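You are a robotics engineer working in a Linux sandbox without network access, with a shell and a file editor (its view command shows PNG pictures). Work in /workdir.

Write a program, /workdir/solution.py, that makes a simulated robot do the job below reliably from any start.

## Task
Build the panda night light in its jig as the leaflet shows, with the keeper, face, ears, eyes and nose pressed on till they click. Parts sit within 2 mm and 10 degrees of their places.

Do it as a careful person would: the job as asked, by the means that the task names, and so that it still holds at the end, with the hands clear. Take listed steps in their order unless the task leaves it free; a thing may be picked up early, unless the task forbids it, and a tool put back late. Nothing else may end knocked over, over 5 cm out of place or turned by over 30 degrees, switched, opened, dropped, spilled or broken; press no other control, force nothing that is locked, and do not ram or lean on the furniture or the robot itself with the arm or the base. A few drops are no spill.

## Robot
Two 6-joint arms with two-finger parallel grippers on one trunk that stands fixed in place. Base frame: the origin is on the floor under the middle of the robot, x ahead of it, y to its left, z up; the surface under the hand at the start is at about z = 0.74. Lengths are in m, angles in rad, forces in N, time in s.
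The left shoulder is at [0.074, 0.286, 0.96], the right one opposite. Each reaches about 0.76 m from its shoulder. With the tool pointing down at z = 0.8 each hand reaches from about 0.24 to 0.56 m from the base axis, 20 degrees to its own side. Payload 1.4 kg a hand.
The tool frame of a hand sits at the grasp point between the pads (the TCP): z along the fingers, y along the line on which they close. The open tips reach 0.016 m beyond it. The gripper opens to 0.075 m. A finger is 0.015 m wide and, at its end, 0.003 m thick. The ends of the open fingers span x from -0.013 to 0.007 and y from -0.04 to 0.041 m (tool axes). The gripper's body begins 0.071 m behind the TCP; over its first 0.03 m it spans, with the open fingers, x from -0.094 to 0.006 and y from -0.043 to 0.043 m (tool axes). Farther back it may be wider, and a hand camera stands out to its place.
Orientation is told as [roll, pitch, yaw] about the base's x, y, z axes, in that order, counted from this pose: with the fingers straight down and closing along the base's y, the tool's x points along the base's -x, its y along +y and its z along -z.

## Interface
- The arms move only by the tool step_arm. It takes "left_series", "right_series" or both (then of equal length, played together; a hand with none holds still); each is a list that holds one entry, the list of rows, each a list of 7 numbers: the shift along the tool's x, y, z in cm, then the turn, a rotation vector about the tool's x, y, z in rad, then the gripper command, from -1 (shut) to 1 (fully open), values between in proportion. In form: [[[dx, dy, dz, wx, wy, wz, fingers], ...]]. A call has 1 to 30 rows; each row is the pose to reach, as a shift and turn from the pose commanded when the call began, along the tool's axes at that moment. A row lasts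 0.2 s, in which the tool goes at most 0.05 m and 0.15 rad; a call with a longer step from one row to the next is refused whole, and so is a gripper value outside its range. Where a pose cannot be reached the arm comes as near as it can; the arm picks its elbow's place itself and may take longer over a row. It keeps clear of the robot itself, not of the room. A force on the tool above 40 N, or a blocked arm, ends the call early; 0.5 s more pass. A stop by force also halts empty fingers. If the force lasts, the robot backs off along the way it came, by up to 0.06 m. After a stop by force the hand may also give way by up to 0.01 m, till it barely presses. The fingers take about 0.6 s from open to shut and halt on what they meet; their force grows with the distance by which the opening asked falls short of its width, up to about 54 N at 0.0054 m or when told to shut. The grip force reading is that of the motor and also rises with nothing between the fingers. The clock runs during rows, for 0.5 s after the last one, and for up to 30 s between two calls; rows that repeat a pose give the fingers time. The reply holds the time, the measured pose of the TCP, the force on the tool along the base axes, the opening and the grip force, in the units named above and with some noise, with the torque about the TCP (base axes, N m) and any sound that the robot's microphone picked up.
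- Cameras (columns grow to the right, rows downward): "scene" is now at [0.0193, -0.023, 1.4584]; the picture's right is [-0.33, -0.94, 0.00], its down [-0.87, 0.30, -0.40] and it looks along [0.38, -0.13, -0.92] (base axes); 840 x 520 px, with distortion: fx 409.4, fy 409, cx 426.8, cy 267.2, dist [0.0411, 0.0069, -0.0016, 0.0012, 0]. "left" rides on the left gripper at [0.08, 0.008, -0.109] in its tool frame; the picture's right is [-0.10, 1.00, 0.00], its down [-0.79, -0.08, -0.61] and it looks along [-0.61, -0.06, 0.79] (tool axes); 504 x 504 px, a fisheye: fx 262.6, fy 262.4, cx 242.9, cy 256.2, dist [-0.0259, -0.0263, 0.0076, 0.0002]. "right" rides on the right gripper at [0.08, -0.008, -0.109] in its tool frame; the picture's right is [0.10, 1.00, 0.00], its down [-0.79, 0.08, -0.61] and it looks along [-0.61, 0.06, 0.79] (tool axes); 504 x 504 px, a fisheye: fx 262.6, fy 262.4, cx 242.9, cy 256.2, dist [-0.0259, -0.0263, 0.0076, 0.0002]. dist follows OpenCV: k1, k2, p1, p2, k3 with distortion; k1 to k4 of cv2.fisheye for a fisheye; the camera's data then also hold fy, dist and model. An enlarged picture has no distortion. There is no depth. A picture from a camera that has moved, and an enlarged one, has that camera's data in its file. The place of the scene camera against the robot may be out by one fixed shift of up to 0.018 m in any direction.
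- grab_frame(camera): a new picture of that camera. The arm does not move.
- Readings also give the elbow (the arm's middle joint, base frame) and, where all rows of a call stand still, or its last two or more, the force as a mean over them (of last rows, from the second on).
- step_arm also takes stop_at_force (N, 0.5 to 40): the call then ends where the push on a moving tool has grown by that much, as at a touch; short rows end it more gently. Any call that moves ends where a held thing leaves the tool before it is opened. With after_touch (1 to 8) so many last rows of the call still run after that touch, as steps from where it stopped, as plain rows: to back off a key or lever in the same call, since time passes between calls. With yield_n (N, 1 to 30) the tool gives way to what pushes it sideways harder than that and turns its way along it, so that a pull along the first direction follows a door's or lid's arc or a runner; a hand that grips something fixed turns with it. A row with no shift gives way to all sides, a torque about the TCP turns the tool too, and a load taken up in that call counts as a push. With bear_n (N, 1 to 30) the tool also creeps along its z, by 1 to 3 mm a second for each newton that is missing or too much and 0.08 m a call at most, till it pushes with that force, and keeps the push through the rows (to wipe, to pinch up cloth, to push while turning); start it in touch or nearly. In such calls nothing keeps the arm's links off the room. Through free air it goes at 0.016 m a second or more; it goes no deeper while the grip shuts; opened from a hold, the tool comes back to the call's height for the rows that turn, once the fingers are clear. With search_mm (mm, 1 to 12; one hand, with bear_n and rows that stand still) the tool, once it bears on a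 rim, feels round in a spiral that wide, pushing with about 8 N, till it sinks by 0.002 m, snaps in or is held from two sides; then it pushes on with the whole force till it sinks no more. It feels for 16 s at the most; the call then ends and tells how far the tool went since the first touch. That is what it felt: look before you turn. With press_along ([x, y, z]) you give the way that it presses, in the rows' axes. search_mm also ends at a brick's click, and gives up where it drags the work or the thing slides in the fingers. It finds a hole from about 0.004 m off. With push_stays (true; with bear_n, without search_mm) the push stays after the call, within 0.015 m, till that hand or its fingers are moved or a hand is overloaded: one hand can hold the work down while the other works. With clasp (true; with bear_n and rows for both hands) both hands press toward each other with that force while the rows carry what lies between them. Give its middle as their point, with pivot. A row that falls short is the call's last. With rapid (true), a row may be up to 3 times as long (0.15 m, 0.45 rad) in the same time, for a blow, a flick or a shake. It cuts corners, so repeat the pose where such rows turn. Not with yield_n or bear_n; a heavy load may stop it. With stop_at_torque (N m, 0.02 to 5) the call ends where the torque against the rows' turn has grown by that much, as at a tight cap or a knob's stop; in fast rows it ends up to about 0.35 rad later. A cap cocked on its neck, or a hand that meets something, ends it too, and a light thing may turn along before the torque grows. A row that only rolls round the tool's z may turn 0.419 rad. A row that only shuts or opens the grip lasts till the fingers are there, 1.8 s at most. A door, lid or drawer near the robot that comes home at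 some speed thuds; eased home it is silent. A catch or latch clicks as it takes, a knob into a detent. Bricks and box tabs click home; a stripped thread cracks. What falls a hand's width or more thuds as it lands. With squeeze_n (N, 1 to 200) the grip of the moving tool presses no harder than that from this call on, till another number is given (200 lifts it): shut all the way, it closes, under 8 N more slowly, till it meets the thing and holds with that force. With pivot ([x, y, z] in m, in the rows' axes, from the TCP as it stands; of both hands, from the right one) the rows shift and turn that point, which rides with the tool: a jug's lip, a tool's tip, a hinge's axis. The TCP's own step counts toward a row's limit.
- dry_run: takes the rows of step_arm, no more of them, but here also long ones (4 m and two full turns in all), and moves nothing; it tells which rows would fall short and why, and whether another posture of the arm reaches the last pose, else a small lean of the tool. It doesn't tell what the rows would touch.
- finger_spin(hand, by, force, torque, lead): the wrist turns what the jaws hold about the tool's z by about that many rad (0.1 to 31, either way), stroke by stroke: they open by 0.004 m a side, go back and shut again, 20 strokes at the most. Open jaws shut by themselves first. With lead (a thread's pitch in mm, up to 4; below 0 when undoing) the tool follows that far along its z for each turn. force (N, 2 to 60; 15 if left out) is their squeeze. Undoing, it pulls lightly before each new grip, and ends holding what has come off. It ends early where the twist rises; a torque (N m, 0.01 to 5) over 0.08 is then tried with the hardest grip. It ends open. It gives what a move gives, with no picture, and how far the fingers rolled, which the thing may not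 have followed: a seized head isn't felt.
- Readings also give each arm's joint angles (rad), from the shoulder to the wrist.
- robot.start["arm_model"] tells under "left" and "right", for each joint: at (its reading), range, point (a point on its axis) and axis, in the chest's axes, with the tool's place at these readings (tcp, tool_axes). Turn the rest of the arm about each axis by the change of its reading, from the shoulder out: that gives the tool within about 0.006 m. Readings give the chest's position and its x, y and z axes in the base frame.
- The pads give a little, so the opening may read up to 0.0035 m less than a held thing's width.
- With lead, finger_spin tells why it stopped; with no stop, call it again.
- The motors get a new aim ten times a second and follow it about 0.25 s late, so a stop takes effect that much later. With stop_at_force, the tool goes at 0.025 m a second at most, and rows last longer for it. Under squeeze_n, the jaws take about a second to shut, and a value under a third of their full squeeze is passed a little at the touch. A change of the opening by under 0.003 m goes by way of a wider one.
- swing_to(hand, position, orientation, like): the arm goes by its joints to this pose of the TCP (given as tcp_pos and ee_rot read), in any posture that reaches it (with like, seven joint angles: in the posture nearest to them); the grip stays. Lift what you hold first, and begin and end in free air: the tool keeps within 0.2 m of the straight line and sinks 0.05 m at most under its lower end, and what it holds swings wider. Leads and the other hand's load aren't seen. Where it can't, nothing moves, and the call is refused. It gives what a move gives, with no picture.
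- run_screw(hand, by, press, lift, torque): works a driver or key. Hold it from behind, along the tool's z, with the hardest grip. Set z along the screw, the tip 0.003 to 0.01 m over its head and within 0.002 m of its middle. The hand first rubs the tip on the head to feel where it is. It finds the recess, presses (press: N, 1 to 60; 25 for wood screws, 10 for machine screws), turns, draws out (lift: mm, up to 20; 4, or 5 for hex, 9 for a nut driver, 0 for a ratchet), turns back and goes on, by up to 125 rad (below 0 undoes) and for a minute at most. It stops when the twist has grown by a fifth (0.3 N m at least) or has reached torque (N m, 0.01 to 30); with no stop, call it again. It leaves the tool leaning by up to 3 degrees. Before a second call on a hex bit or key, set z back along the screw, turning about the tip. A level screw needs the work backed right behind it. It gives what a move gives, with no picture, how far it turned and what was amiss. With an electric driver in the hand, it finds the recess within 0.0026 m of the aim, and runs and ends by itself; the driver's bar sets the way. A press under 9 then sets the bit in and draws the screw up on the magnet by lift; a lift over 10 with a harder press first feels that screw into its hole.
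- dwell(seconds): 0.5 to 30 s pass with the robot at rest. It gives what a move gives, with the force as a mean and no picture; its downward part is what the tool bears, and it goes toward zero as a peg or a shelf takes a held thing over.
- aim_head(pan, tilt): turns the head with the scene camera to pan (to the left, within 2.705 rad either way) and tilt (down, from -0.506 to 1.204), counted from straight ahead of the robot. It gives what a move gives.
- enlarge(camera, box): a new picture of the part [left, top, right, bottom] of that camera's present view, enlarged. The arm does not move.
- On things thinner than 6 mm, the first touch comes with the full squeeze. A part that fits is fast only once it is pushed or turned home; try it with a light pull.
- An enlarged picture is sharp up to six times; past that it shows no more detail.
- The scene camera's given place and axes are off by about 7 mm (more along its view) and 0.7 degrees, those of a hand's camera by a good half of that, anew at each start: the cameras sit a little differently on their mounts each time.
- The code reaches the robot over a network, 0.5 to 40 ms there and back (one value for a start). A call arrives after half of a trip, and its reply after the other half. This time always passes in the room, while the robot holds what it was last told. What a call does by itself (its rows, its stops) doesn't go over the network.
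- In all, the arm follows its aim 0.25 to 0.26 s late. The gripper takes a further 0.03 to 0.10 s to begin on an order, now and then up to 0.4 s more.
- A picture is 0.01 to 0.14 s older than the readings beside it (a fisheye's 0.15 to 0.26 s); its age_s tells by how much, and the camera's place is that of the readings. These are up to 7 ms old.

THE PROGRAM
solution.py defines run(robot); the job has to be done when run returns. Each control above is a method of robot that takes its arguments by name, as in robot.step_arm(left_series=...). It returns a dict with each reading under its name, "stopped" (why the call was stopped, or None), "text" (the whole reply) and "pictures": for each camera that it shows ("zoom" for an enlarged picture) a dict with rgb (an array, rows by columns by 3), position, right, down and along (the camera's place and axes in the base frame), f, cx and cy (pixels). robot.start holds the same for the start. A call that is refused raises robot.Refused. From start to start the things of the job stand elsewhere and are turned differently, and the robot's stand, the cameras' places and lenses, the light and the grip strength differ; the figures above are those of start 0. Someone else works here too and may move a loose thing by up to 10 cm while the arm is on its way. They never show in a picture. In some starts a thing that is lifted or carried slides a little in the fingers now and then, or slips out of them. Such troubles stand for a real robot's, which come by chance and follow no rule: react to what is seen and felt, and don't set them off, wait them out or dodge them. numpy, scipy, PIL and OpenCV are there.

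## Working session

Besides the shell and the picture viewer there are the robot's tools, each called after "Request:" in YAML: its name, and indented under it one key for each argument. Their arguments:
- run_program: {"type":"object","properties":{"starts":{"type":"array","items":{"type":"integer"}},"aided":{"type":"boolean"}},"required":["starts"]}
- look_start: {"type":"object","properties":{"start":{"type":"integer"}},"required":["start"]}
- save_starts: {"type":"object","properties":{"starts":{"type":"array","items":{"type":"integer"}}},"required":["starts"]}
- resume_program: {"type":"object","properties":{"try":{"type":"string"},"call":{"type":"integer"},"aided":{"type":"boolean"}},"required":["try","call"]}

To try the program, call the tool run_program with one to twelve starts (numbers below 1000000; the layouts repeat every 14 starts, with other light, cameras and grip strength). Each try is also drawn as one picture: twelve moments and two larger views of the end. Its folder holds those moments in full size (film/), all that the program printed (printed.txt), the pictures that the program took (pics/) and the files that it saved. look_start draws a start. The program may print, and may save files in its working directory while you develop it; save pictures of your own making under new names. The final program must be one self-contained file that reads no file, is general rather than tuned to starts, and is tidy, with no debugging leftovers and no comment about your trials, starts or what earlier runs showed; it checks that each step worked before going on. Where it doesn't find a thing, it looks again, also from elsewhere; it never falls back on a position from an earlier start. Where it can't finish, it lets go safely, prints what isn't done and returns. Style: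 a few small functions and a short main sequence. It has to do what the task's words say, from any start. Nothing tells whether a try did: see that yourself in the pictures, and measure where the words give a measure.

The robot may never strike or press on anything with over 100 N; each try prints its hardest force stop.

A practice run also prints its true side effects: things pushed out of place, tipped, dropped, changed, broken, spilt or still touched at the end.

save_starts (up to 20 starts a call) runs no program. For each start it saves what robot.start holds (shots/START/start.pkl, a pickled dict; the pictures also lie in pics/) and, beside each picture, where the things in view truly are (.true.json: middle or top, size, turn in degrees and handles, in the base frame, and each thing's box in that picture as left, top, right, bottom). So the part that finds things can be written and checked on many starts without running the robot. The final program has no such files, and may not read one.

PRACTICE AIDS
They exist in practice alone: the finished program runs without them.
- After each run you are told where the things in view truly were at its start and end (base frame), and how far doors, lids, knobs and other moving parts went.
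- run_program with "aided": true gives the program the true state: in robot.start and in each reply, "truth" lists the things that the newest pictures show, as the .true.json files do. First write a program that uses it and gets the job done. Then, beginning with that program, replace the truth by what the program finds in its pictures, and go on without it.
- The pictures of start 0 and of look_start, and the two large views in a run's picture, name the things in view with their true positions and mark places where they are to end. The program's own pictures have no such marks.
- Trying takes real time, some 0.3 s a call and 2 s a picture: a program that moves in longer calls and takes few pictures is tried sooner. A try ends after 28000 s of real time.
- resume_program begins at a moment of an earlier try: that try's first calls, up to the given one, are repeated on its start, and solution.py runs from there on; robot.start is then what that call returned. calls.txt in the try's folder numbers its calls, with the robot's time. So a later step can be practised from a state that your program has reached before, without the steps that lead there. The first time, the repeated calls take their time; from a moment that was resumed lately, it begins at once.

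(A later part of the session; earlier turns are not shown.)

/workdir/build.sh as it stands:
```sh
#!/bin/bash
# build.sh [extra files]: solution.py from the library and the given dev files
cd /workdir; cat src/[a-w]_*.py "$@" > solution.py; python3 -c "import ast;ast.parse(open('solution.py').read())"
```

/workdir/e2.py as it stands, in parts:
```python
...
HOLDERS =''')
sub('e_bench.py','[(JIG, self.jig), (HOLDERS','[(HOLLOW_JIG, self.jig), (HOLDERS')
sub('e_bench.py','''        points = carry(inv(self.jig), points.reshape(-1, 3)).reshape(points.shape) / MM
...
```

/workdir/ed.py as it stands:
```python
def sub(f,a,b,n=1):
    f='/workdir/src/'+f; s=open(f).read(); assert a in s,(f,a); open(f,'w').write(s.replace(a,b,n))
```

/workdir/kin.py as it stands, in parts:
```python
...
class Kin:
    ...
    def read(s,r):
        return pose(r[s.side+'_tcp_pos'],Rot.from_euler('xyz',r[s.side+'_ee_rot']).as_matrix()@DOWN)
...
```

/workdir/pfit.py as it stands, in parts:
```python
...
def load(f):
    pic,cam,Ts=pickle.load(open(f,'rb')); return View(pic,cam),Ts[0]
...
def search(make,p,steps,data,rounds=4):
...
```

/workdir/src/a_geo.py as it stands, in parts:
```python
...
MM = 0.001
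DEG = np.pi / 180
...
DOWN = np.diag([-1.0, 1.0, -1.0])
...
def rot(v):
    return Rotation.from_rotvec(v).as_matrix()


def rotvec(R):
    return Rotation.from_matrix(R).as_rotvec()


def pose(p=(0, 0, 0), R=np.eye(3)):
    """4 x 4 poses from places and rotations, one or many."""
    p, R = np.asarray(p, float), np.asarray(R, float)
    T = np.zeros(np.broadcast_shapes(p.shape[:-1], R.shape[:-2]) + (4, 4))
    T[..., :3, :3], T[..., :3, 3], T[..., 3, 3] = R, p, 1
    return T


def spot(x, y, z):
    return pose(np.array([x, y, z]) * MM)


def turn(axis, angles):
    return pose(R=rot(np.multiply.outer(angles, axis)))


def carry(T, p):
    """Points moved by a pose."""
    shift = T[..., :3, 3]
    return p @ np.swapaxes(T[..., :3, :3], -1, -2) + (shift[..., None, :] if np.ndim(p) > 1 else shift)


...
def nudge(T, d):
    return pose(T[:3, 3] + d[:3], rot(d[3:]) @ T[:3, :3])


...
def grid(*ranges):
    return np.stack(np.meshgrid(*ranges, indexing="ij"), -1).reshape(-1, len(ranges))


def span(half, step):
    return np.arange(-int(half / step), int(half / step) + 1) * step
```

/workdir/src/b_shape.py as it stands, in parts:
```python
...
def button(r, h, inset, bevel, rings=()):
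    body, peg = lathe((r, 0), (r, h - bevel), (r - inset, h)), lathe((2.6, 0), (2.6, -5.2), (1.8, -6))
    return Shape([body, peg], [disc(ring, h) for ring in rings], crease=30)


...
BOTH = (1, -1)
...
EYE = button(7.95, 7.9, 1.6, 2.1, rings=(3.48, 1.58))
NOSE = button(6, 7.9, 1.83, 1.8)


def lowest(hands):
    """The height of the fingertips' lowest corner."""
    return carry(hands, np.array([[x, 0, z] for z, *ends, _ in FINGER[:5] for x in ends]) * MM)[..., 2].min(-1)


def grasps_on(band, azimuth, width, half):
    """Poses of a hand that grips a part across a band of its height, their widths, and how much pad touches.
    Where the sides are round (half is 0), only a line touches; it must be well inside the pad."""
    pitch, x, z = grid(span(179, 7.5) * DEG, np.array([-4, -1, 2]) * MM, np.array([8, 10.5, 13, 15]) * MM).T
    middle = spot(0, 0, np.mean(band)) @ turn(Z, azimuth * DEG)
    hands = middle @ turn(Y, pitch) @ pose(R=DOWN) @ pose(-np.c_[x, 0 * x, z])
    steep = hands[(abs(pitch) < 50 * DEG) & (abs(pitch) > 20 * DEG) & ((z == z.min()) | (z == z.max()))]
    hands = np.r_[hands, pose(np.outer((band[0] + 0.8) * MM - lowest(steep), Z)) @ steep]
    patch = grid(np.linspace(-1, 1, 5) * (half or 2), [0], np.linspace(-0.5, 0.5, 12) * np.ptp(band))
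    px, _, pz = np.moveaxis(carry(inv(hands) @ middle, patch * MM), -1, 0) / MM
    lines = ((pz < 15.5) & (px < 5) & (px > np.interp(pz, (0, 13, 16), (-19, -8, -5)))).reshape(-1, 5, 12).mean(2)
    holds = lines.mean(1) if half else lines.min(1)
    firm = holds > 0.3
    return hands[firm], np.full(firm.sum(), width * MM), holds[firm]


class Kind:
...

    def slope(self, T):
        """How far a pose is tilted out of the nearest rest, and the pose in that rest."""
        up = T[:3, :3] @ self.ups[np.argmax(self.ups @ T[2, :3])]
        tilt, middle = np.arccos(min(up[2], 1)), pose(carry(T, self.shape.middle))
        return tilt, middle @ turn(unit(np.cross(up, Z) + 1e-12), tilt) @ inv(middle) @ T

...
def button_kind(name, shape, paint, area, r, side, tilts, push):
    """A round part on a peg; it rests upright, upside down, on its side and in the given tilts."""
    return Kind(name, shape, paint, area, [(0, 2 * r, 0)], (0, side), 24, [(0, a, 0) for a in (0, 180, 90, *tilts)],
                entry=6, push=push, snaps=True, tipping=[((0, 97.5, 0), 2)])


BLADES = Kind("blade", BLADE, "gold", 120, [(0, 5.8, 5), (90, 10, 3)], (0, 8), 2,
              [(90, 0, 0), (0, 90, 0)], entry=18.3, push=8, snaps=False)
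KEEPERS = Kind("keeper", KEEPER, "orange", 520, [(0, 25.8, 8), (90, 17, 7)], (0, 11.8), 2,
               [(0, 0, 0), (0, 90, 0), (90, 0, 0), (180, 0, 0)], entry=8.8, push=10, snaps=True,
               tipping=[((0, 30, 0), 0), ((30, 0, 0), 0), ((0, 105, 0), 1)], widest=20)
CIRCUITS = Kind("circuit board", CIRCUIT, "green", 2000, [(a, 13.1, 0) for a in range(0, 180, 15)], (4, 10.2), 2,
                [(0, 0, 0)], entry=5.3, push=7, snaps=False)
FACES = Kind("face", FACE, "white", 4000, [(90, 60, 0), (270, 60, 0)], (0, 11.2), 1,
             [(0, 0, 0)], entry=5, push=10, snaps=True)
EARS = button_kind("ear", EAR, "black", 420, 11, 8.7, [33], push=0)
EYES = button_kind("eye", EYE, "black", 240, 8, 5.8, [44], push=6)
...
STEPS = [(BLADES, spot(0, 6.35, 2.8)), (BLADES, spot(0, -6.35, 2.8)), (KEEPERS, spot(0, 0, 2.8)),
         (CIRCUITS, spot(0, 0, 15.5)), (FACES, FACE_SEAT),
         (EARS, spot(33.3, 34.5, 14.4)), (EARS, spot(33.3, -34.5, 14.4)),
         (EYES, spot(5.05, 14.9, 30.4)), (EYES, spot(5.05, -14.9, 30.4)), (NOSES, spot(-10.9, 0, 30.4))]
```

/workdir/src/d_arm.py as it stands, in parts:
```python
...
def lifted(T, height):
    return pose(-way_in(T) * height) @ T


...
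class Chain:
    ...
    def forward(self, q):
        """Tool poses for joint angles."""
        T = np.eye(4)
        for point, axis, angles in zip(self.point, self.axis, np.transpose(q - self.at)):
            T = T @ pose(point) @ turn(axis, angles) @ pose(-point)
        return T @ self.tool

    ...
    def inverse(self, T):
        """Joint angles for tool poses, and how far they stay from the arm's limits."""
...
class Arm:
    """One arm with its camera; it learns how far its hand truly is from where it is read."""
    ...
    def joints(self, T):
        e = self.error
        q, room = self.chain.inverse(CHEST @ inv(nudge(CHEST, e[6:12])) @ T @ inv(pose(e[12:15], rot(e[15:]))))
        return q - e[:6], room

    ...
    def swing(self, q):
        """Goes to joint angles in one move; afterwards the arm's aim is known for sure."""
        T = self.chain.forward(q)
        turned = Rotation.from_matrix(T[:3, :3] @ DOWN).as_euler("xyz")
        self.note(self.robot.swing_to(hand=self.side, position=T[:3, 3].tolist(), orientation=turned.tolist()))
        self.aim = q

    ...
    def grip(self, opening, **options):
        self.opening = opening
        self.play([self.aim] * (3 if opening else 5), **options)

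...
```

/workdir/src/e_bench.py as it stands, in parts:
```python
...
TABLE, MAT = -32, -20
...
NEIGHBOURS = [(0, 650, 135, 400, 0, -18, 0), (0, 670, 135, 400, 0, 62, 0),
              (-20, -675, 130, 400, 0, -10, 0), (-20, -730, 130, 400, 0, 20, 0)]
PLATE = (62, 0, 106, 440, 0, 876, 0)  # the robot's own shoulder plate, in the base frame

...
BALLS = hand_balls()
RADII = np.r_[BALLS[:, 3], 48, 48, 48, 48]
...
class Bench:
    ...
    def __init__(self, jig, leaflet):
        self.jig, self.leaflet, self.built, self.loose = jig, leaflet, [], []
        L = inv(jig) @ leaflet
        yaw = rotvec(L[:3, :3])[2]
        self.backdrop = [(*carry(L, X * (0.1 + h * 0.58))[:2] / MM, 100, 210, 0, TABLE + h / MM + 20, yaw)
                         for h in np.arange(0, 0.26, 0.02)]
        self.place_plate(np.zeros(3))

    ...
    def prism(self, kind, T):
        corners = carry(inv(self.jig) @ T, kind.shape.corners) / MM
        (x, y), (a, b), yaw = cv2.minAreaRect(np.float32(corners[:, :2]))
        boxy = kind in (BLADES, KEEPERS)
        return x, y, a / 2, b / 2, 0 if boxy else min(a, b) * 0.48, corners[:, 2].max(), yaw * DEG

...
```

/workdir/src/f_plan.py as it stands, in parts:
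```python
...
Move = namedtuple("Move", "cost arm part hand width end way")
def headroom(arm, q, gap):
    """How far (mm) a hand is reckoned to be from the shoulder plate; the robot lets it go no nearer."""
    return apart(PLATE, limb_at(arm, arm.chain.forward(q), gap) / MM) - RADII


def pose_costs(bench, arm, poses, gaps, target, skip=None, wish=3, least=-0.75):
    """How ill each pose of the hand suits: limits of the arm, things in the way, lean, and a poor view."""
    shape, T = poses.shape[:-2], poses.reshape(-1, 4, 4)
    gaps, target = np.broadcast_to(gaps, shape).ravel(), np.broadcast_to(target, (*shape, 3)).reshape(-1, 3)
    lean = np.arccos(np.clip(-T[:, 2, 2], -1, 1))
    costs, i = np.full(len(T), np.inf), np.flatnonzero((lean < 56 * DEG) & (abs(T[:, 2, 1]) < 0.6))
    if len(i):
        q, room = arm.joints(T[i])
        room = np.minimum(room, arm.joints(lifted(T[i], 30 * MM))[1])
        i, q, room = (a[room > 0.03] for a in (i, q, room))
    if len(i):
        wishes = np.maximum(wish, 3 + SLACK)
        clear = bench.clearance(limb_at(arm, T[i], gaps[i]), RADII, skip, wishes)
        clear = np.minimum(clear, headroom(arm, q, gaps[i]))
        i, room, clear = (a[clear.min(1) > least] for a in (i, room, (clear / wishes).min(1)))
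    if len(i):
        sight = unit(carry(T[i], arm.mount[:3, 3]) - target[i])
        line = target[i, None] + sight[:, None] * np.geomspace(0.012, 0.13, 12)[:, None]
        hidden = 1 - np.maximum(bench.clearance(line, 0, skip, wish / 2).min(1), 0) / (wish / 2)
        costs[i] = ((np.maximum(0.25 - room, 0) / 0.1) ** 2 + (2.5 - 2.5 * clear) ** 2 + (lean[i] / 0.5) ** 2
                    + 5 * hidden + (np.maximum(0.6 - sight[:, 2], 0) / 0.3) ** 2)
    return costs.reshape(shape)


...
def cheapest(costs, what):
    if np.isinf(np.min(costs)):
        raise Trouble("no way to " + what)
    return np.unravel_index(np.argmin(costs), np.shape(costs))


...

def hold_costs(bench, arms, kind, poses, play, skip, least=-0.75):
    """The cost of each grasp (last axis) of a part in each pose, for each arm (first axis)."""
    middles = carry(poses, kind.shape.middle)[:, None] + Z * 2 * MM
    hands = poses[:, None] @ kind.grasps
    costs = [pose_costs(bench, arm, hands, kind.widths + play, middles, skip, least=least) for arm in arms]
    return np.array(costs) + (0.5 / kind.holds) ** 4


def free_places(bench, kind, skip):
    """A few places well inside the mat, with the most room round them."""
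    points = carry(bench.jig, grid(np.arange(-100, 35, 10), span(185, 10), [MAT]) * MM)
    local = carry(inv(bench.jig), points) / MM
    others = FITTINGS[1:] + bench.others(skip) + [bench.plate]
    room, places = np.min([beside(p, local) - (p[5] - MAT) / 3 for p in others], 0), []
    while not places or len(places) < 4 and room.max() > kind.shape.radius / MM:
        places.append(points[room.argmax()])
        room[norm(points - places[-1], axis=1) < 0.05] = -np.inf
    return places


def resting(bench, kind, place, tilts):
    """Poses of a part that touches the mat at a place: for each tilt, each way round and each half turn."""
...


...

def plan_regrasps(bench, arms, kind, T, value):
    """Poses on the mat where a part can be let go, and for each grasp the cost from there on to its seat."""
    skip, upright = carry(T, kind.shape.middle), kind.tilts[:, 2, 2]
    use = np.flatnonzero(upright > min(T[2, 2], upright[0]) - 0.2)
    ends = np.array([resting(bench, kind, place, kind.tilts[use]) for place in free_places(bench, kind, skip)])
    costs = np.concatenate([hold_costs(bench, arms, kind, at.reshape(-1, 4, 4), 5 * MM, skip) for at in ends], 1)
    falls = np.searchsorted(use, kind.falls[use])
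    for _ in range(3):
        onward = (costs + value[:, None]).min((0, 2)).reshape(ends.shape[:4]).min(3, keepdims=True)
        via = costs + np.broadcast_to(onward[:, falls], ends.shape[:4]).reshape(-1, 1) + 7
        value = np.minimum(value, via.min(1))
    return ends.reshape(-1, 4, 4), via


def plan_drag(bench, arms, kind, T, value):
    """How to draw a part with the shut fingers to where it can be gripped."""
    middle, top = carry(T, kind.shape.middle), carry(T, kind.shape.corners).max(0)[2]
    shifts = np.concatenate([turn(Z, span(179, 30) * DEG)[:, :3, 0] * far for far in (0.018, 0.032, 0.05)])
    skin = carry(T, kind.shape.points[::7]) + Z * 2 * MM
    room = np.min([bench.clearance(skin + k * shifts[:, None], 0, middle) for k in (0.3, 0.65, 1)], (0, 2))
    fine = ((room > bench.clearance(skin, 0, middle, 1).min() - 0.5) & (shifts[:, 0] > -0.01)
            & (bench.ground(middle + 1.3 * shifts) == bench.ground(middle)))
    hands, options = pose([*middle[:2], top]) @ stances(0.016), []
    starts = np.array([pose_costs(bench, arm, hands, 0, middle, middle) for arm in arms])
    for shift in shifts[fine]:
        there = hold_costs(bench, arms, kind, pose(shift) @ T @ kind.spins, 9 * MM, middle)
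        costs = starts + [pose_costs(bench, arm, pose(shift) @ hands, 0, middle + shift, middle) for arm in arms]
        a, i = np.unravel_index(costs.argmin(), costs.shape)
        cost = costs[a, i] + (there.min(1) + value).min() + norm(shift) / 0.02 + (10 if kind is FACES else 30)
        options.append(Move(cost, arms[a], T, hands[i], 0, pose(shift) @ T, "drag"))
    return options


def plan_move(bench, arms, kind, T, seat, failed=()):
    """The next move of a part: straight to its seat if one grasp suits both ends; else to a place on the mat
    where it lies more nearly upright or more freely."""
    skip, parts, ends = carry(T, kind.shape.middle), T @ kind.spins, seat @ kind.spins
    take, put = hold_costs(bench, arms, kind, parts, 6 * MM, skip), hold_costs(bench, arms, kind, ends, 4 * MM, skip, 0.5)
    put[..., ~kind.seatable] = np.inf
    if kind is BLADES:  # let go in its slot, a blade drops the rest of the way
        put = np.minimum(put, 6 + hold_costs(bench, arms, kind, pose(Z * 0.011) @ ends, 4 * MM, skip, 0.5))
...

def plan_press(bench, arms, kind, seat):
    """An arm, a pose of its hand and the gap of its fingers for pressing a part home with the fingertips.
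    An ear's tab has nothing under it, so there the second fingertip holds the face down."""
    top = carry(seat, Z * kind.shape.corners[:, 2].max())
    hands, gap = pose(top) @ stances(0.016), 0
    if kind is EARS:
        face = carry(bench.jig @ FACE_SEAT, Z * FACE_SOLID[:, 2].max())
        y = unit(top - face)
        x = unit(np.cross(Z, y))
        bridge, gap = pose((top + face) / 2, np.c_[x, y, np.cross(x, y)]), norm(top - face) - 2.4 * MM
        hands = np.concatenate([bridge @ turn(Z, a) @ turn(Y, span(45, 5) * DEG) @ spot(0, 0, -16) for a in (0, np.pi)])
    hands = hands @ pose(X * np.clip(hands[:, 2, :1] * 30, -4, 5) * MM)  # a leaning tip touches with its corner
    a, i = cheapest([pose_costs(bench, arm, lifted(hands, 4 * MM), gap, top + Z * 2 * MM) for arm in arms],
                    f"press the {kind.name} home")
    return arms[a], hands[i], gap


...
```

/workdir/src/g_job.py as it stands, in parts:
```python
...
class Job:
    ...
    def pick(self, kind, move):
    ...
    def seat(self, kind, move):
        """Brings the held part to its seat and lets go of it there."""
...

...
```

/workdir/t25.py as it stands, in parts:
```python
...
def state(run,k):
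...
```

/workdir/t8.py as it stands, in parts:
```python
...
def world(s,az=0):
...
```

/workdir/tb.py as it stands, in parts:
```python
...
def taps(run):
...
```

```bash
cd /workdir && cat > t31.py <<'EOF'
from t25 import *
from tb import taps
B,arms=state('030_start45',4); arm=arms[1]
L=list(taps('030_start45'))
for i,(name,a,r,truth,pt) in enumerate(L):
    if 'out of reach' in r.get('text',''):
        prev=[l[2] for l in L[:i] if 'time' in l[2]][-1]
        T0=pose(prev['right_tcp_pos'],Rotation.from_euler('xyz',prev['right_ee_rot']).as_matrix()@DOWN)
        rows=np.array(a['right_series'][0]); print(len(rows),rows[:,6].round(2))
        for k in list(range(14,len(rows),2)):
            T=T0@pose(rows[k,:3]/100,rot(rows[k,3:6])); q,room=arm.chain.inverse(T); h=headroom(arm,q,(rows[k,6]+1)*.0375)
            print(k+1,T[:3,3]*1e3,'z',T[:3,2],'x',T[:3,0],'head %.0f'%h.min(),h.argmin()-len(RADII),np.r_[BALLS,np.zeros((4,5))][h.argmin()],q)
        T=pose(r['right_tcp_pos'],Rotation.from_euler('xyz',r['right_ee_rot']).as_matrix()@DOWN); h=headroom(arm,arm.chain.inverse(T)[0],r['right_finger_gap']); print('at',h.min(),np.r_[BALLS,np.zeros((4,5))][h.argmin()],r['right_finger_gap'])
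print(B.plate,B.jig[:3,3])
for s in (0,1,3,6,7,9,10,11,13):
    B,arms,parts=world(s)
    print(s,B.jig[:2,3],' '.join('%s(%d,%d,%d|%d,%d)'%(k.name[:3],*(carry(inv(B.jig)@T,k.shape.middle)/MM),np.arccos(T[2,2]*.9999)/DEG,np.arctan2(T[1,0],T[0,0])/DEG) for k,T in parts if k not in(BLADES,CIRCUITS)))
EOF
python3 t31.py
```

```text
24 [0.79 0.79 0.79 0.79 0.79 0.79 0.79 0.79 0.79 0.79 0.79 0.79 0.79 0.79 0.79 0.79 0.79 0.79 0.79 0.79 0.79 0.79 0.79 0.79]
15 [ 227.01 -192.    898.7 ] z [-0.07 -0.32 -0.94] x [-0.32 -0.89  0.33] head 24 -90 [ 4.21  1.22 14.8   1.23  1.  ] [ 0.8   0.19  2.05  1.18  1.74 -0.41]
17 [ 225.31 -183.62  898.69] z [ 0.   -0.43 -0.9 ] x [-0.4  -0.83  0.4 ] head 23 -84 [ 4.29  1.44 12.5   1.51  1.  ] [ 0.89  0.27  2.01  1.22  1.85 -0.22]
19 [ 223.98 -172.89  897.78] z [ 0.09 -0.53 -0.84] x [-0.48 -0.76  0.43] head 22 -72 [4.22 1.91 6.   2.18 1.  ] [ 0.97  0.35  1.96  1.26  1.96 -0.03]
21 [ 225.73 -171.    870.24] z [ 0.09 -0.53 -0.84] x [-0.48 -0.76  0.43] head 13 -42 [ -0.22   6.92 -32.     8.33   1.  ] [ 0.97  0.42  2.    1.16  1.96 -0.03]
23 [ 225.01 -173.26  816.61] z [ 0.09 -0.53 -0.84] x [-0.48 -0.76  0.43] head -3 -8 [ -4.  14. -58.  15.   1.] [ 0.97  0.54  2.07  0.96  1.96 -0.04]
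at -7.18401461484051 [ -4.  14. -58.  15.   1.] 0.0666
(np.float64(-318.6590571425413), np.float64(-6.31912786660169), 100, 440, 0, np.float64(96.87436099038027), np.float64(0.006705499003599148)) [ 0.37 -0.01  0.76]
0 [ 0.33 -0.06] kee(-85,47,-13|0,-51) fac(49,-191,-12|0,-37) ear(49,144,-10|0,-43) ear(-155,-265,-24|179,180) eye(-86,-53,-13|0,10) eye(-104,1,-13|0,-131) nos(-155,3,-25|0,49)
1 [ 0.44 -0.01] kee(81,53,-24|89,0) fac(25,-182,-12|0,-105) ear(-123,-184,-10|0,51) ear(-56,-135,-8|0,9) eye(44,139,-13|0,55) eye(74,-48,-25|0,121) nos(-158,15,-25|179,180)
3 [ 0.39 -0.01] kee(-159,178,-24|89,0) fac(-135,-182,-13|20,-18) ear(-62,0,-10|0,-114) ear(-32,-98,-10|0,27) eye(50,-58,-13|0,172) eye(92,63,-25|179,180) nos(34,144,-13|0,179)
6 [ 0.44 -0.01] kee(77,46,-25|0,-9) fac(64,-152,-13|22,-19) ear(-82,-3,-10|0,-96) ear(-112,-269,-24|179,180) eye(-127,68,-13|0,-66) eye(84,-73,-25|0,66) nos(-155,-161,-25|0,29)
7 [ 0.44 -0.1 ] kee(-98,56,-13|0,-91) fac(36,-177,-12|0,126) ear(-85,-3,-10|0,64) ear(-157,-131,-23|0,46) eye(-143,112,-25|0,-135) eye(-52,-274,-25|45,0) nos(-118,-205,-13|0,29)
9 [ 0.33 -0.01] kee(56,40,-13|0,92) fac(-120,-178,-12|0,174) ear(77,-82,-23|0,-143) ear(3,-176,-10|0,58) eye(29,-80,-13|0,-155) eye(-129,112,-13|0,167) nos(-52,-29,-13|0,162)
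10 [ 0.44 -0.01] kee(55,-91,-13|0,164) fac(-107,26,-12|0,108) ear(-14,-180,-10|0,102) ear(-83,-160,-12|34,0) eye(63,41,-14|0,2) eye(-156,-123,-25|0,-50) nos(74,-186,-25|0,40)
11 [0.54 0.04] kee(-162,114,-25|0,-91) fac(20,-191,-12|0,123) ear(-150,-79,-23|0,111) ear(-20,184,-10|0,129) eye(-153,-203,-25|0,-95) nos(11,-123,-13|0,-103) eye(57,-40,-13|0,28)
13 [ 0.54 -0.01] kee(127,135,-25|0,24) fac(23,-88,-12|0,-75) ear(22,-261,-24|179,180) ear(-130,24,-10|0,-40) eye(89,34,-25|0,168) eye(-43,-268,-25|45,0) nos(-155,-19,-25|0,140)
```

```bash
cd /workdir && cat src/x_exp.py | head -60; ls runs/024*; grep -l "024" *.py
```

```text
import sys
def run(robot):
    out = sys.stdout; sys.stdout = open('log.txt', 'w')
    D = dict(cal=[], parts=[], start=slim(robot.start), arm_model=robot.start['arm_model'])
    look0 = Arm.look
    def look(arm, point, radius):
        v = look0(arm, point, radius)
        D['last'] = dict(side=arm.side, q=arm.q.copy(), aim=arm.aim.copy(), picture=v.picture, camera=v.camera, gap=arm.gap, point=point, radius=radius)
        D.setdefault('all', []).append(D['last'])
        return v
    Arm.look = look
    global show
    show = lambda *a: None
    try:
        job = Job(robot); bench = job.bench; jig = bench.jig
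        D['cal'] = D.pop('all')
        D.update(jig=jig, leaflet=bench.leaflet, loose=bench.loose, arms={a.side: dict(error=a.error.copy(), mount=a.mount, told=a.told_mount) for a in job.arms})
        job.park()
        truth = robot.grab_frame(camera='scene')['truth']
        truth = list({(t['name'], tuple(np.round(t['centre'][:2], 2))): t for t in robot.start['truth'] + truth}.values())
        D['truth'] = truth
        rng = np.random.default_rng(1)
        for arm in job.arms:
            n = 40000
            P = carry(jig, np.c_[rng.uniform(-180, 110, n), rng.uniform(-270, 270, n), rng.uniform(35, 70, n)] * MM)
            S = stances(0); T = pose(P) @ S[rng.integers(len(S), size=n)]
            cam = T @ arm.mount; j = carry(inv(cam), jig[:3, 3])
            ok = (unit(j)[:, 2] > np.cos(36 * DEG)) & (norm(j, axis=1) < 0.3) & (unit(j)[:, 1] < 0.12)
            T = T[ok]; c = pose_costs(bench, arm, T, 0.075, jig[:3, 3] + Z * 0.02, wish=18); T = T[c < 4]
            Q = arm.joints(T)[0]; chosen = [0]
            for _ in range(11):
                chosen.append(np.argmax(np.min([norm((Q - Q[i]) * [2, 2, 2, 1, 1, .6], axis=1) for i in chosen], 0)))
            chosen = sorted(chosen, key=lambda i: Q[i][0])
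            for i in chosen:
                try:
                    job.travel(arm, Q[i]); arm.look(jig[:3, 3], 0.085); D['cal'].append(D['last'])
                except Trouble as t: say('T', t)
            say(arm.side, len(T), arm.reply['time'])
        board = [t for t in truth if 'work board' in t['name']][0]['centre']
        for t in sorted(truth, key=lambda t: t['centre'][1]):
            if not any(w in t['name'] for w in ('panda', 'keeper', 'mains')): continue
            point = jig[:3, 3] + np.array(t['centre']) - [board[0] + 0.035, board[1], 0.772]
            r = max(t['size']) * 0.65; seen = []
            for k in range(3):
                try:
                    arm, T = vantage(bench, job.arms, point, (0.04 if k < 2 else 0.028) + r * 0.6, seen, slant=48 if k < 2 else 33)
                    job.travel(arm, arm.joints(T)[0]); v = arm.look(point, r + 0.022); seen.append(v.camera[:3, 3])
                    D['parts'].append(dict(D['last'], truth=t, k=k))
                except Trouble as e: say('T', e)
        say('end', arm.reply['time'])
    except Exception:
        traceback.print_exc(file=sys.stdout); print(traceback.format_exc()[-300:], file=out)
    D.pop('all', None)
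    pickle.dump(D, open('data.pkl', 'wb'))
calls.txt
dry.pkl
film
film.png
log.txt
pics
printed.txt
solution.py
t13.py
t17.py
```

```bash
cd /workdir && tail -32 runs/024_*/solution.py; cat t13.py | head -40; python3 -c "
import pickle,glob
D=pickle.load(open(glob.glob('runs/024_*/dry.pkl')[0],'rb')); print(type(D),len(D)); d=D[0] if isinstance(D,list) else D; print([x if isinstance(x,str) else type(x) for x in d]); print([x for x in D[3] if isinstance(x,str)]); print([x for x in D[7] if isinstance(x,str)])" | cut -c1-900
```

```text
def mm(d): return np.r_[d[:3] / MM, d[3:] / DEG]
def draw(v, items, z=2, gain=1):
    im = cv2.resize(np.clip(v.image[..., ::-1] * float(gain), 0, 255).astype(np.uint8), None, fx=z, fy=z, interpolation=cv2.INTER_CUBIC)
    for k, it in enumerate(items):
        for p in v.edges(*it)[1]: cv2.circle(im, tuple(int(x) for x in ((p + .5) * z - .5) * 16), 16, [(0, 0, 255), (0, 255, 0), (255, 0, 255), (255, 255, 0)][k % 4], -1, cv2.LINE_AA, 4)
    return im

def say(*a): print(*a, flush=True)
def TRACE(arm):
    r = arm.reply
    for line in r['text'].split('\n'):
        if not line.startswith(('time', 'left_', 'right_', 'chest', 'head', 'truth')) and line.strip() and 'joints allow' not in line and 'so far' not in line and r['time'] > 0: say('   text', r['time'], line[:150])
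SHOT = [0]
def show(tag, v, items):
    SHOT[0] += 1; name = f'v{SHOT[0]:03d}_{tag}'
    im = draw(v, items, 1.5, 1.2); cv2.putText(im, name, (4, 22), 0, .8, (0, 255, 255), 2); cv2.imwrite(name + '.jpg', im)
    pickle.dump((v.picture, v.camera, [it[1] for it in items]), open(name + '.pkl', 'wb'))
import sys
def run(robot):
    sys.stdout = open('log.txt', 'w'); out = []
    arm = Arm(robot, 'right'); arm.swing(arm.chain.inverse(pose((0.33, -0.2, 0.9), DOWN))[0])
    back = inv(arm.chain.forward(arm.aim)[0])
    for opening in (0.075, 0.025):
      arm.grip(opening)
      for yaw, pitch, roll in [(0,0,0),(90,0,0),(-90,0,0),(0,20,0),(0,35,0),(90,0,10),(90,0,-10),(-90,0,10),(-90,0,-10),(90,30,0),(-90,30,0),(90,-30,0),(45,0,0),(-45,0,0),(115,0,0),(-115,20,0)]:
        R = turn(Z, yaw * DEG) @ turn(Y, pitch * DEG) @ turn(X, roll * DEG) @ pose(R=DOWN)
        Ts = [pose((x, -0.183, 0.775)) @ R for x in np.arange(0.29, 0.145, -0.005)]
        rows = [[*((back @ T)[:3, 3] * 100).tolist(), *rotvec((back @ T)[:3, :3]).tolist(), opening / 0.0375 - 1] for T in Ts]
        try: t = robot.dry_run(right_series=[rows])['text']
        except robot.Refused as e: t = 'refused ' + str(e)
        out.append((opening, yaw, pitch, roll, Ts, t))
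    pickle.dump(out, open('dry.pkl', 'wb'))
from pfit import *
fs=['runs/'+f for f in ('020_start5/v023_inspect.pkl', '020_start8/v023_inspect.pkl', '020_start8/v024_pick.pkl','022_start9/v014_inspect.pkl', '022_start9/v015_pick.pkl')]
data=[[*load(f),[]] for f in fs]; T0=[d[1] for d in data]
def make(b,h,ct,cb,cv,a=8.5):
    oct_=lambda a,b,z:np.r_[rect(a-cv,b,z),rect(a,b-cv,z)]
    return Shape([np.r_[oct_(a-cb,b-cb,0),oct_(a,b,cb),oct_(a,b,h-ct),oct_(a-ct,b-ct,h)]])
p=search(make,[12.9,11.8,.7,.4,.4],[.25,.3,.3,.2,.2],data,5)
S=make(*p); ims=[]
for (v,T,_),t0 in zip(data,T0):
    print(mm(diff(T,t0)))
    c=(v.pixels(carry(T,KEEPER.middle)[None])[0]*1.3).astype(int); ims.append(cv2.getRectSubPix(draw(v,[(S,T),(KEEPER,t0)],1.3,1.3),(320,340),(float(c[0]),float(c[1]))))
cv2.imwrite('/tmp/m.png',np.hstack(ims))
<class 'list'> 32
[<class 'float'>, <class 'int'>, <class 'int'>, <class 'int'>, <class 'list'>, "right hand would fall short: row 26, 27, 28, 29 (row 26: the arm would meet the robot's body; short by 0.006 m and 0.0 rad; no clear posture reaches the last pose from here)"]
["right hand would fall short: row 27, 28, 29 (row 27: the arm would meet the robot's body; short by 0.005 m and 0.0 rad; no clear posture reaches the last pose from here)"]
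["right hand would fall short: row 12, 13, 14, 15, 16, 17, 18, 19, 20, 21, 22, 23, 24, 25, 26, 27, 28, 29 (row 12: the arm would meet the robot's body; short by 0.003 m and 0.0 rad; no clear posture reaches the last pose from here)"]
```

```bash
cd /workdir && cat > src/x_exp.py <<'EOF'
import sys
def run(robot):
    sys.stdout = open('log.txt', 'w'); out = []; rng = np.random.default_rng(0)
    arm = Arm(robot, 'right'); arm.swing(arm.chain.inverse(pose((0.33, -0.2, 0.9), DOWN))[0])
    back = inv(arm.chain.forward(arm.aim)); t0 = time.time()
    for opening in (0.075, 0.025):
        arm.grip(opening); n = 0
        while n < 220:
            yaw, pitch, roll = rng.uniform(-180, 180), rng.uniform(-45, 50), rng.uniform(-30, 30)
            R = turn(Z, yaw * DEG) @ turn(Y, pitch * DEG) @ turn(X, roll * DEG) @ pose(R=DOWN)
            y, z = rng.uniform(-0.33, 0), rng.choice([0.758, 0.77, 0.785, 0.8, 0.82, 0.85])
            xs = np.arange(0.42, 0.1, -0.001); Ts = pose(np.c_[xs, 0 * xs + y, 0 * xs + z]) @ R
            q, room = arm.chain.inverse(Ts); h = headroom(arm, q, opening).min(1)
            if not (h < 0).any(): continue
            x0 = xs[np.argmax(h < 0)]
            if x0 > 0.3 or R[2, 2] > -0.6: continue
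            Ts = [pose((x, y, z)) @ R for x in x0 + np.linspace(0.036, -0.036, 30)]
            if arm.chain.inverse(np.array(Ts))[1][:22].min() < 0.02: continue
            rows = [[*((back @ T)[:3, 3] * 100).tolist(), *rotvec((back @ T)[:3, :3]).tolist(), opening / 0.0375 - 1] for T in Ts]
            try: t = robot.dry_run(right_series=[rows])['text']
            except robot.Refused as e: t = 'refused ' + str(e)
            out.append((opening, Ts, t)); n += 1
            if time.time() - t0 > (300 if opening > .05 else 600): break
        pickle.dump(out, open('dry.pkl', 'wb'))
EOF
./build.sh src/z_dev.py src/x_exp.py
```

```text
(no output)
```

Request:
run_program:
  starts: [0]
  aided: true

```text
start 0: the program ran to its end; ended at 18 s after 443 calls; force stops 0; side effects: none; picture: runs/031_start0/film.png
truly, at the start (base frame, m): green circuit board middle [0.265, 0.075, 0.766], turned -90.0 degrees; flat mains blade middle [0.345, 0.079, 0.766], turned -90.0 degrees; flat mains blade middle [0.345, 0.041, 0.766], turned -90.0 degrees; orange pin keeper middle [0.249, -0.008, 0.758], turned -142.0 degrees; white panda face middle [0.384, -0.246, 0.76], turned -127.0 degrees; black panda ear middle [0.384, 0.089, 0.761], turned -133.0 degrees; black panda ear middle [0.179, -0.32, 0.748], turned 116.0 degrees; panda eye middle [0.248, -0.108, 0.759], turned -79.0 degrees; panda eye middle [0.23, -0.054, 0.759], turned 138.0 degrees; pink panda nose middle [0.179, -0.052, 0.747], turned -41.0 degrees; night light back shell middle [0.341, -0.055, 0.783], turned -90.0 degrees; pink outlet face middle [0.29, -0.365, 0.758], turned -90.0 degrees; brass contact strip middle [0.35, -0.4, 0.761], turned -90.0 degrees; brass contact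 strip middle [0.39, -0.4, 0.761], turned -90.0 degrees; night light work board middle [0.3, -0.055, 0.759], turned -90.0 degrees; round white bulb middle [0.257, 0.245, 0.791], turned -90.0 degrees
truly, at the end (base frame, m): green circuit board middle [0.265, 0.075, 0.766], turned -90.0 degrees; flat mains blade middle [0.345, 0.079, 0.766], turned -90.0 degrees; flat mains blade middle [0.345, 0.041, 0.766], turned -90.0 degrees; orange pin keeper middle [0.249, -0.008, 0.758], turned -142.0 degrees; white panda face middle [0.384, -0.246, 0.76], turned -127.0 degrees; black panda ear middle [0.384, 0.089, 0.761], turned -133.0 degrees; black panda ear middle [0.179, -0.32, 0.748], turned 116.0 degrees; panda eye middle [0.248, -0.108, 0.759], turned -79.0 degrees; panda eye middle [0.23, -0.054, 0.759], turned 138.0 degrees; pink panda nose middle [0.179, -0.052, 0.747], turned -41.0 degrees; night light back shell middle [0.341, -0.055, 0.783], turned -90.0 degrees; night light work board middle [0.3, -0.055, 0.759], turned -90.0 degrees; pink outlet face middle [0.29, -0.365, 0.758], turned -90.0 degrees; brass contact strip middle [0.35, -0.4, 0.761], turned -90.0 degrees; brass contact strip middle [0.39, -0.4, 0.761], turned -90.0 degrees; round white bulb middle [0.257, 0.245, 0.791], turned -90.0 degrees
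```

```bash
cd /workdir && ./build.sh src/z_dev.py src/x_run.py; cat > t32.py <<'EOF'
from t8 import *
import re,collections
from scipy.optimize import least_squares
B,arms,_=world(0); arm=arms[1]
D=pickle.load(open('runs/031_start0/dry.pkl','rb')); S=[]; why=collections.Counter()
for op,Ts,t in D:
    m=re.search(r"\(row (\d+): ([^;]*); short by ([\d.]+)",t)
    why[m.group(2) if m else t[:50]]+=1
    if m and 'body' in m.group(2):
        k=int(m.group(1))-1; S.append((op,Ts[k],k,float(m.group(3))))
print(why)
op=np.array([s[0] for s in S]); T=pose(X*.0012)@np.array([s[1] for s in S]); k=np.array([s[2] for s in S])
q=arm.chain.inverse(T)[0]; h=headroom(arm,q,op)
if __name__=='__main__':
  print(np.histogram(h.min(1),np.arange(-35,40,5)),(k==0).sum(), np.percentile([s[3] for s in S],[5,50,95]))
  for b in np.unique(h.argmin(1)):
    i=h.argmin(1)==b
    if i.sum()>3: print(b-len(RADII),np.r_[BALLS,np.zeros((4,5))][b],i.sum(),'open',np.round(np.percentile(h.min(1)[i&(op>.05)],[0,50,100])) if (i&(op>.05)).any() else'','shut',np.round(np.percentile(h.min(1)[i&(op<.05)],[0,50,100])) if (i&(op<.05)).any() else '')
EOF
python3 t32.py
```

```text
Counter({"the arm would meet the robot's body": 299, 'the arm would meet the other arm': 101, 'every row is in reach': 40})
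(array([  8,  17,  14,  21,  84, 149,   2,   0,   1,   1,   0,   2,   0,   0]), array([-35, -30, -25, -20, -15, -10,  -5,   0,   5,  10,  15,  20,  25,  30,  35])) 0 [0.   0.   0.01]
-90 [ 4.21  1.22 14.8   1.23  1.  ] 38 open [-28.  -6.  -5.] shut [-28.  -7.  -5.]
-89 [ 4.21 -1.22 14.8   1.23 -1.  ] 50 open [-20.  -6.  -5.] shut [-33.  -6.   7.]
-48 [  1.72   4.87 -21.     5.95   1.  ] 4 open [-8. -8. -8.] shut [-11. -10.  -9.]
-47 [  1.72  -4.87 -21.     5.95  -1.  ] 4 open [-11. -10.  -9.] shut [-11.  -8.  -6.]
-24 [-81. -30. -79.  19.   0.] 7 open  shut [-33. -18. -13.]
-22 [-81.  30. -79.  19.   0.] 23 open [-8. -8. -8.] shut [-21. -13. -10.]
-15 [ -7. -30. -79.  19.   0.] 8 open  shut [-15. -11.  -8.]
-11 [  86.    0. -118.   29.    0.] 37 open [-33. -22. -10.] shut [-33. -18.  23.]
-8 [ -4.  14. -58.  15.   1.] 21 open [-15.  -8.  -6.] shut [-12.  -8.  14.]
-7 [ -4. -14. -58.  15.  -1.] 19 open [-10.  -8.  -5.] shut [-13.  -8.  -6.]
-6 [-84.  14. -58.  15.   1.] 32 open [-16.  -8.  -5.] shut [-13.  -9.  -8.]
-5 [-84. -14. -58.  15.  -1.] 15 open [-23. -12.  -8.] shut [-11. -10.  -8.]
-4 [0. 0. 0. 0. 0.] 7 open [-25. -25. -25.] shut [-35. -27. -13.]
```

```bash
cd /workdir && cat > /tmp/e.py <<'EOF'
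from ed import sub
import re
s=open('src/b_shape.py').read()
a=s.index('def grasps_on'); b=s.index('    def slope')
s=s[:a]+'''def grips_on(band, azimuth, width, half, roll=0):
    """The ways to grip a part across a band of its height: the hand's pose, the width, and how much pad touches.
    Where the sides are round (half is 0), only a line touches; it must be well inside the pad."""
    pitch, x, z = grid(span(179, 7.5) * DEG, np.array([-4, -1, 2]) * MM, np.array([8, 10.5, 13, 15]) * MM).T
    middle = spot(0, 0, np.mean(band)) @ turn(Z, azimuth * DEG)
    hands = middle @ turn(X, roll * DEG) @ turn(Y, pitch) @ pose(R=DOWN) @ pose(-np.c_[x, 0 * x, z])
    steep = hands[(abs(pitch) < 50 * DEG) & (abs(pitch) > 20 * DEG) & ((z == z.min()) | (z == z.max()))]
    hands = np.r_[hands, pose(np.outer((band[0] + 0.8) * MM - lowest(steep), Z)) @ steep]
    patch = grid(np.linspace(-1, 1, 5) * (half or 2), (-width / 2, width / 2), np.linspace(-0.5, 0.5, 12) * np.ptp(band))
    px, _, pz = np.moveaxis(carry(inv(hands) @ middle, patch * MM), -1, 0) / MM
    lines = ((pz < 15.5) & (px < 5) & (px > np.interp(pz, (0, 13, 16), (-19, -8, -5)))).reshape(-1, 5, 2, 12).mean(3)
    holds = (lines.mean(1) if half else lines.min(1)).min(1)
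    return np.array([(hand, width * MM, hold) for hand, hold in zip(hands, holds) if hold > 0.3], GRIP)


class Kind:
    """A kind of part: its looks, the ways it can lie and be held, and how it goes in (mm, degrees, N).
    Let go in one of the `tipping` tilts, it falls into the rest of the given number.
    Only grips up to `widest` leave the fingers room at its seat; `skews` are rough grips, to get it out of a corner."""

    def __init__(self, name, shape, paint, area, sides, band, spins, rests, entry, push, snaps,
                 tipping=(), widest=75, skews=()):
        self.name, self.shape, self.paint, self.area = name, shape, paint, area
        self.entry, self.push, self.snaps, self.round = entry * MM, push, snaps, spins > 2
        self.spins = turn(Z, np.arange(spins) * 2 * np.pi / spins)
        self.tilts = pose(R=rot(np.array([*rests, *(tilt for tilt, _ in tipping)]) * DEG))
        self.rests = self.tilts[:len(rests)]
        self.ups = np.vstack([Z, *(self.rests[:, None] @ self.spins)[..., 2, :3]])
        self.falls = np.array([*range(len(rests)), *(rest for _, rest in tipping)])
        self.grips, self.rough = (np.concatenate([grips_on(band, *side) for side in kind])
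                                  for kind in (sides, [*sides, *skews]))
        self.seatable = (lowest(self.grips["hand"]) > (band[0] + 0.6) * MM) & (self.grips["width"] <= widest * MM)

'''+s[b:]
s=s.replace('''def lowest(hands):''','''GRIP = [("hand", float, (4, 4)), ("width", float), ("hold", float)]


def lowest(hands):''').replace('''NOSE = button(6, 7.9, 1.83, 1.8)


GRIP''','''NOSE = button(6, 7.9, 1.83, 1.8)
GRIP''')
s=s.replace('''                entry=6, push=push, snaps=True, tipping=[((0, 97.5, 0), 2)])''','''                entry=6, push=push, snaps=True, tipping=[((0, 97.5, 0), 2)],
                skews=[(0, 2 * r + 1.5, 0, roll) for roll in (-20, 20)])''')
s=s.replace('''((0, 105, 0), 1)], widest=20)''','''((0, 105, 0), 1)], widest=20,
               skews=[(90 + a, 22, 0) for a in (-22, 22)] + [(a, 29, 0) for a in (-22, 22)]
               + [(0, 28, 8, roll) for roll in (-20, 20)])''')
s=s.replace('''[(0, 0, 0)], entry=5, push=10, snaps=True)''','''[(0, 0, 0)], entry=5, push=10, snaps=True,
             skews=[(side + a, width, 0, roll) for side in (90, 270) for roll in (-10, 0, 10)
                    for a, width in ((-30, 66), (-15, 62), (0, 60), (15, 62), (30, 66))])''')
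open('src/b_shape.py','w').write(s)

s=open('src/f_plan.py').read()
a=s.index('def hold_costs'); b=s.index('def free_places')
s=s[:a]+'''def hold_costs(bench, arms, kind, grips, poses, play, skip, least=-0.75):
    """The cost of each grip (last axis) on a part in each pose, for each arm (first axis)."""
    middles = carry(poses, kind.shape.middle)[:, None] + Z * 2 * MM
    hands = poses[:, None] @ grips["hand"]
    costs = [pose_costs(bench, arm, hands, grips["width"] + play, middles, skip, least=least) for arm in arms]
    return np.array(costs) + (0.5 / grips["hold"]) ** 4


'''+s[b:]
a=s.index('def plan_regrasps'); b=s.index('def plan_press')
s=s[:a]+'''def plan_regrasps(bench, arms, kind, T, value):
    """Poses on the mat where a part can be let go, what each grip costs there, and the cost from there on.
    `value` is what each grip costs at the seat."""
    skip, upright = carry(T, kind.shape.middle), kind.tilts[:, 2, 2]
    use = np.flatnonzero(upright > min(T[2, 2], upright[0]) - 0.2)
    ends = np.array([resting(bench, kind, place, kind.tilts[use]) for place in free_places(bench, kind, skip)])
    costs = np.concatenate([hold_costs(bench, arms, kind, kind.grips, at.reshape(-1, 4, 4), 5 * MM, skip)
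                            for at in ends], 1)
    for _ in range(3):
        onward = (costs + value[:, None]).min((0, 2)).reshape(ends.shape[:4]).min(3, keepdims=True)
        onward = np.broadcast_to(onward[:, np.searchsorted(use, kind.falls[use])], ends.shape[:4]).reshape(-1, 1) + 7
        value = np.minimum(value, (costs + onward).min(1))
    return ends.reshape(-1, 4, 4), costs, onward


def best_move(arms, grips, parts, take, ends, put, way):
    costs = take.min(1) + put.min(1)
    a, g = np.unravel_index(costs.argmin(), costs.shape)
    part, end = parts[take[a, :, g].argmin()], ends[put[a, :, g].argmin()]
    return Move(costs[a, g], arms[a], part, part @ grips["hand"][g], grips["width"][g], end, way)


def plan_move(bench, arms, kind, T, seat, failed=()):
    """The next move of a part: straight to its seat if one grip suits both ends; else to a place on the mat
    where it lies more nearly upright or more freely."""
    skip, parts, ends = carry(T, kind.shape.middle), T @ kind.spins, seat @ kind.spins

    def taking(grips):
        costs = hold_costs(bench, arms, kind, grips, parts, 6 * MM, skip)
        for hand in failed:
            costs += 4 * np.exp(-4 * norm((parts[:, None] @ grips["hand"] - hand)[..., :3, :3], axis=(2, 3)) ** 2)
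        return costs

    take, put = taking(kind.grips), hold_costs(bench, arms, kind, kind.grips, ends, 4 * MM, skip, 0.5)
    put[..., ~kind.seatable] = np.inf
    if kind is BLADES:  # let go in its slot, a blade drops the rest of the way
        put = np.minimum(put, 6 + hold_costs(bench, arms, kind, kind.grips, pose(Z * 0.011) @ ends, 4 * MM, skip, 0.5))
    moves = [best_move(arms, kind.grips, parts, take, ends, put, "seat")]
    if moves[0].cost > 14:
        places, costs, onward = plan_regrasps(bench, arms, kind, T, put.min(1))
        moves.append(best_move(arms, kind.grips, parts, take, places, costs + onward, "mat"))
        if take.min() > 4:
            take, places = taking(kind.rough), pose(Z * 5 * MM) @ places
            few = np.argsort(take.min((0, 1)))[:40]
            drop = hold_costs(bench, arms, kind, kind.rough[few], places, 5 * MM, skip) + onward + 4
            moves.append(best_move(arms, kind.rough[few], parts, take[..., few], places, drop, "out"))
    return moves[cheapest([move.cost for move in moves], f"take the {kind.name}")[0]]


'''+s[b:]
s=s.replace('''        q, room = arm.joints(T[i])
        room = np.minimum(room, arm.joints(lifted(T[i], 30 * MM))[1])
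        i, q, room = (a[room > 0.03] for a in (i, q, room))
''','''        (q, room), (above, more) = arm.joints(T[i]), arm.joints(lifted(T[i], 40 * MM))
        room = np.minimum(room, more)
        i, q, above, room = (a[room > 0.03] for a in (i, q, above, room))
''').replace('''        clear = np.minimum(clear, headroom(arm, q, gaps[i]))
''','''        clear = np.min([clear, headroom(arm, q, gaps[i]), headroom(arm, above, gaps[i])], 0)
''')
open('src/f_plan.py','w').write(s)
sub('e_bench.py','''              (-20, -675, 130, 400, 0, -10, 0), (-20, -730, 130, 400, 0, 20, 0)]
''','''              (-30, -682, 125, 400, 8, MAT, 0), (-30, -692, 100, 400, 0, -1, 0), (-20, -790, 130, 400, 0, 30, 0)]
SIDE_LEAFLETS = [(220 + h * 0.58, 670 * s, 100, 400, 0, TABLE + h + 40, 0) for s in BOTH for h in range(0, 260, 40)]
''')
sub('e_bench.py','''        self.backdrop = [(*carry(L, X * (0.1 + h * 0.58))[:2] / MM, 100, 210, 0, TABLE + h / MM + 20, yaw)
                         for h in np.arange(0, 0.26, 0.02)]''','''        self.backdrop = [(*carry(L, X * (0.1 + h * 0.58))[:2] / MM, 100, 210, 0, TABLE + h / MM + 20, yaw)
                         for h in np.arange(0, 0.26, 0.02)] + SIDE_LEAFLETS''')
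EOF
PYTHONPATH=. python3 /tmp/e.py && ./build.sh src/z_dev.py src/x_run.py && cat > t33.py <<'EOF'
# hard cases with noise: t33.py name...
from t25 import *
def saved(run,k,kind,pick):
    B,arms=state(run,k); f=sorted(glob.glob(f'runs/{run}/v*_inspect.pkl'))
    for g in f[::-1] if pick[2] else f:
        T=pickle.load(open(g,'rb'))[2][0]
        if norm((inv(B.jig)@T)[:2,3]/MM-pick[:2])<9: return B,arms,[],kind,T,k
def truth(s,k,near,az=0):
    B,arms,parts=world(s,az); B.built=[(kk,B.jig@pl) for kk,pl in STEPS[:k]]; kind=STEPS[k][0]
    me=min((p for p in parts if p[0] is kind),key=lambda p:norm((inv(B.jig)@p[1])[:2,3]/MM-near))
    later={kk for kk,_ in STEPS[k:]}
    return B,arms,[p for p in parts if p is not me and p[0] in later and (p[0] is not kind or k in(5,7))],kind,me[1],k
C={'f3':lambda:saved('030_start45',4,FACES,(-135,-184,1)),'e7':lambda:saved('030_start49',8,EYES,(-53,-275,1)),
   'k13':lambda:saved('030_start41',2,KEEPERS,(127,135,0)),'e13':lambda:saved('030_start41',8,EYES,(-42,-269,0)),
   'f9':lambda:truth(9,4,(-120,-178)),'f6':lambda:truth(6,4,(64,-152)),'e11':lambda:truth(11,8,(57,-40)),'a0':lambda:truth(0,6,(-155,-265)),'n0':lambda:truth(0,9,(-155,3)),
   'k6':lambda:truth(6,2,(77,46)),'k1':lambda:truth(1,2,(81,53)),'n1':lambda:truth(1,9,(-158,15)),'e10':lambda:truth(10,8,(63,41)),'a6':lambda:truth(6,6,(-112,-269)),
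   'e3':lambda:truth(3,8,(92,63)),'f13':lambda:truth(13,4,(23,-88)),'e13b':lambda:truth(13,8,(89,34)),'n12':lambda:truth(12,9,(96,-12)),'k11':lambda:truth(11,2,(-162,114)),'e1':lambda:truth(1,8,(74,-48)),'e6':lambda:truth(6,8,(84,-73)),'k9':lambda:truth(9,2,(56,40)),'f11':lambda:truth(11,4,(20,-191))}
def first(name,n=2):
    B,arms,others,kind,T0,k=C[name](); rng=np.random.default_rng(1); out=[]
    for j in range(n):
        T=nudge(T0,np.r_[rng.normal(size=3)*[1.5,1.5,.7]*MM,rng.normal(size=3)*1.5*DEG]*(j>0))
        B.loose=[B.prism(*p) for p in others+[(kind,T)]]; t=time.process_time()
        try: m=plan_move(B,arms,kind,T,B.jig@STEPS[k][1])
        except Trouble: out.append('NO'); continue
        g=inv(m.part)@m.hand; tk=pose_costs(B,m.arm,m.hand[None],m.width+6*MM,carry(T,kind.shape.middle)+Z*2*MM,carry(T,kind.shape.middle))[0]
        out.append(f'{m.arm.side[0]} {m.way} {m.cost:.0f} take{tk:.0f} lean{np.arccos(-m.hand[2,2]*.9999)/DEG:.0f} w{m.width/MM:.0f} roll{np.arcsin(g[2,1])/DEG:.0f} >{np.arccos(m.end[2,2]*.9999)/DEG:.0f} {time.process_time()-t:.0f}s')
    print(name,' | '.join(out),flush=True)
if __name__=='__main__':
    for name in sys.argv[1:]: first(name)
EOF
(python3 t33.py f3 e7 k13 e13 f9 f6 e11 & python3 t33.py a0 n0 k6 k1 n1 e10 a6; wait)
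```

```text
f3 l out 17 take2 lean19 w66 roll-0 >1 7s | l out 17 take2 lean19 w66 roll-0 >1 7s
e7 r seat 14 take5 lean30 w16 roll-0 >1 15s | r seat 14 take5 lean29 w16 roll0 >1 1s
k13 l out 25 take8 lean38 w29 roll-0 >30 21s | l out 25 take8 lean37 w29 roll-0 >30 21s
a0 NO | NO
e13 r mat 15 take0 lean14 w16 roll-0 >44 7s | r seat 12 take3 lean11 w16 roll0 >1 1s
f9 r out 16 take4 lean15 w66 roll0 >1 4s | r out 18 take5 lean15 w66 roll-0 >1 3s
f6 r seat 10 take6 lean36 w60 roll0 >1 0s | r seat 9 take6 lean37 w60 roll0 >1 0s
n0 r seat 14 take6 lean23 w12 roll0 >1 2s | r seat 18 take10 lean22 w12 roll-0 >1 15s
e11 NO | NO
k6 l mat 15 take1 lean23 w26 roll0 >30 35s | l mat 15 take1 lean22 w26 roll0 >30 36s
k1 l mat 22 take1 lean15 w26 roll0 >90 48s | l mat 22 take1 lean15 w26 roll0 >90 48s
n1 l mat 55 take2 lean30 w12 roll0 >97 23s | l mat 54 take7 lean45 w12 roll0 >97 24s
e10 l seat 3 take0 lean15 w16 roll0 >1 1s | l seat 4 take1 lean15 w16 roll-0 >1 2s
a6 l mat 30 take8 lean45 w22 roll0 >97 33s | l mat 28 take6 lean45 w22 roll-0 >97 29s
```

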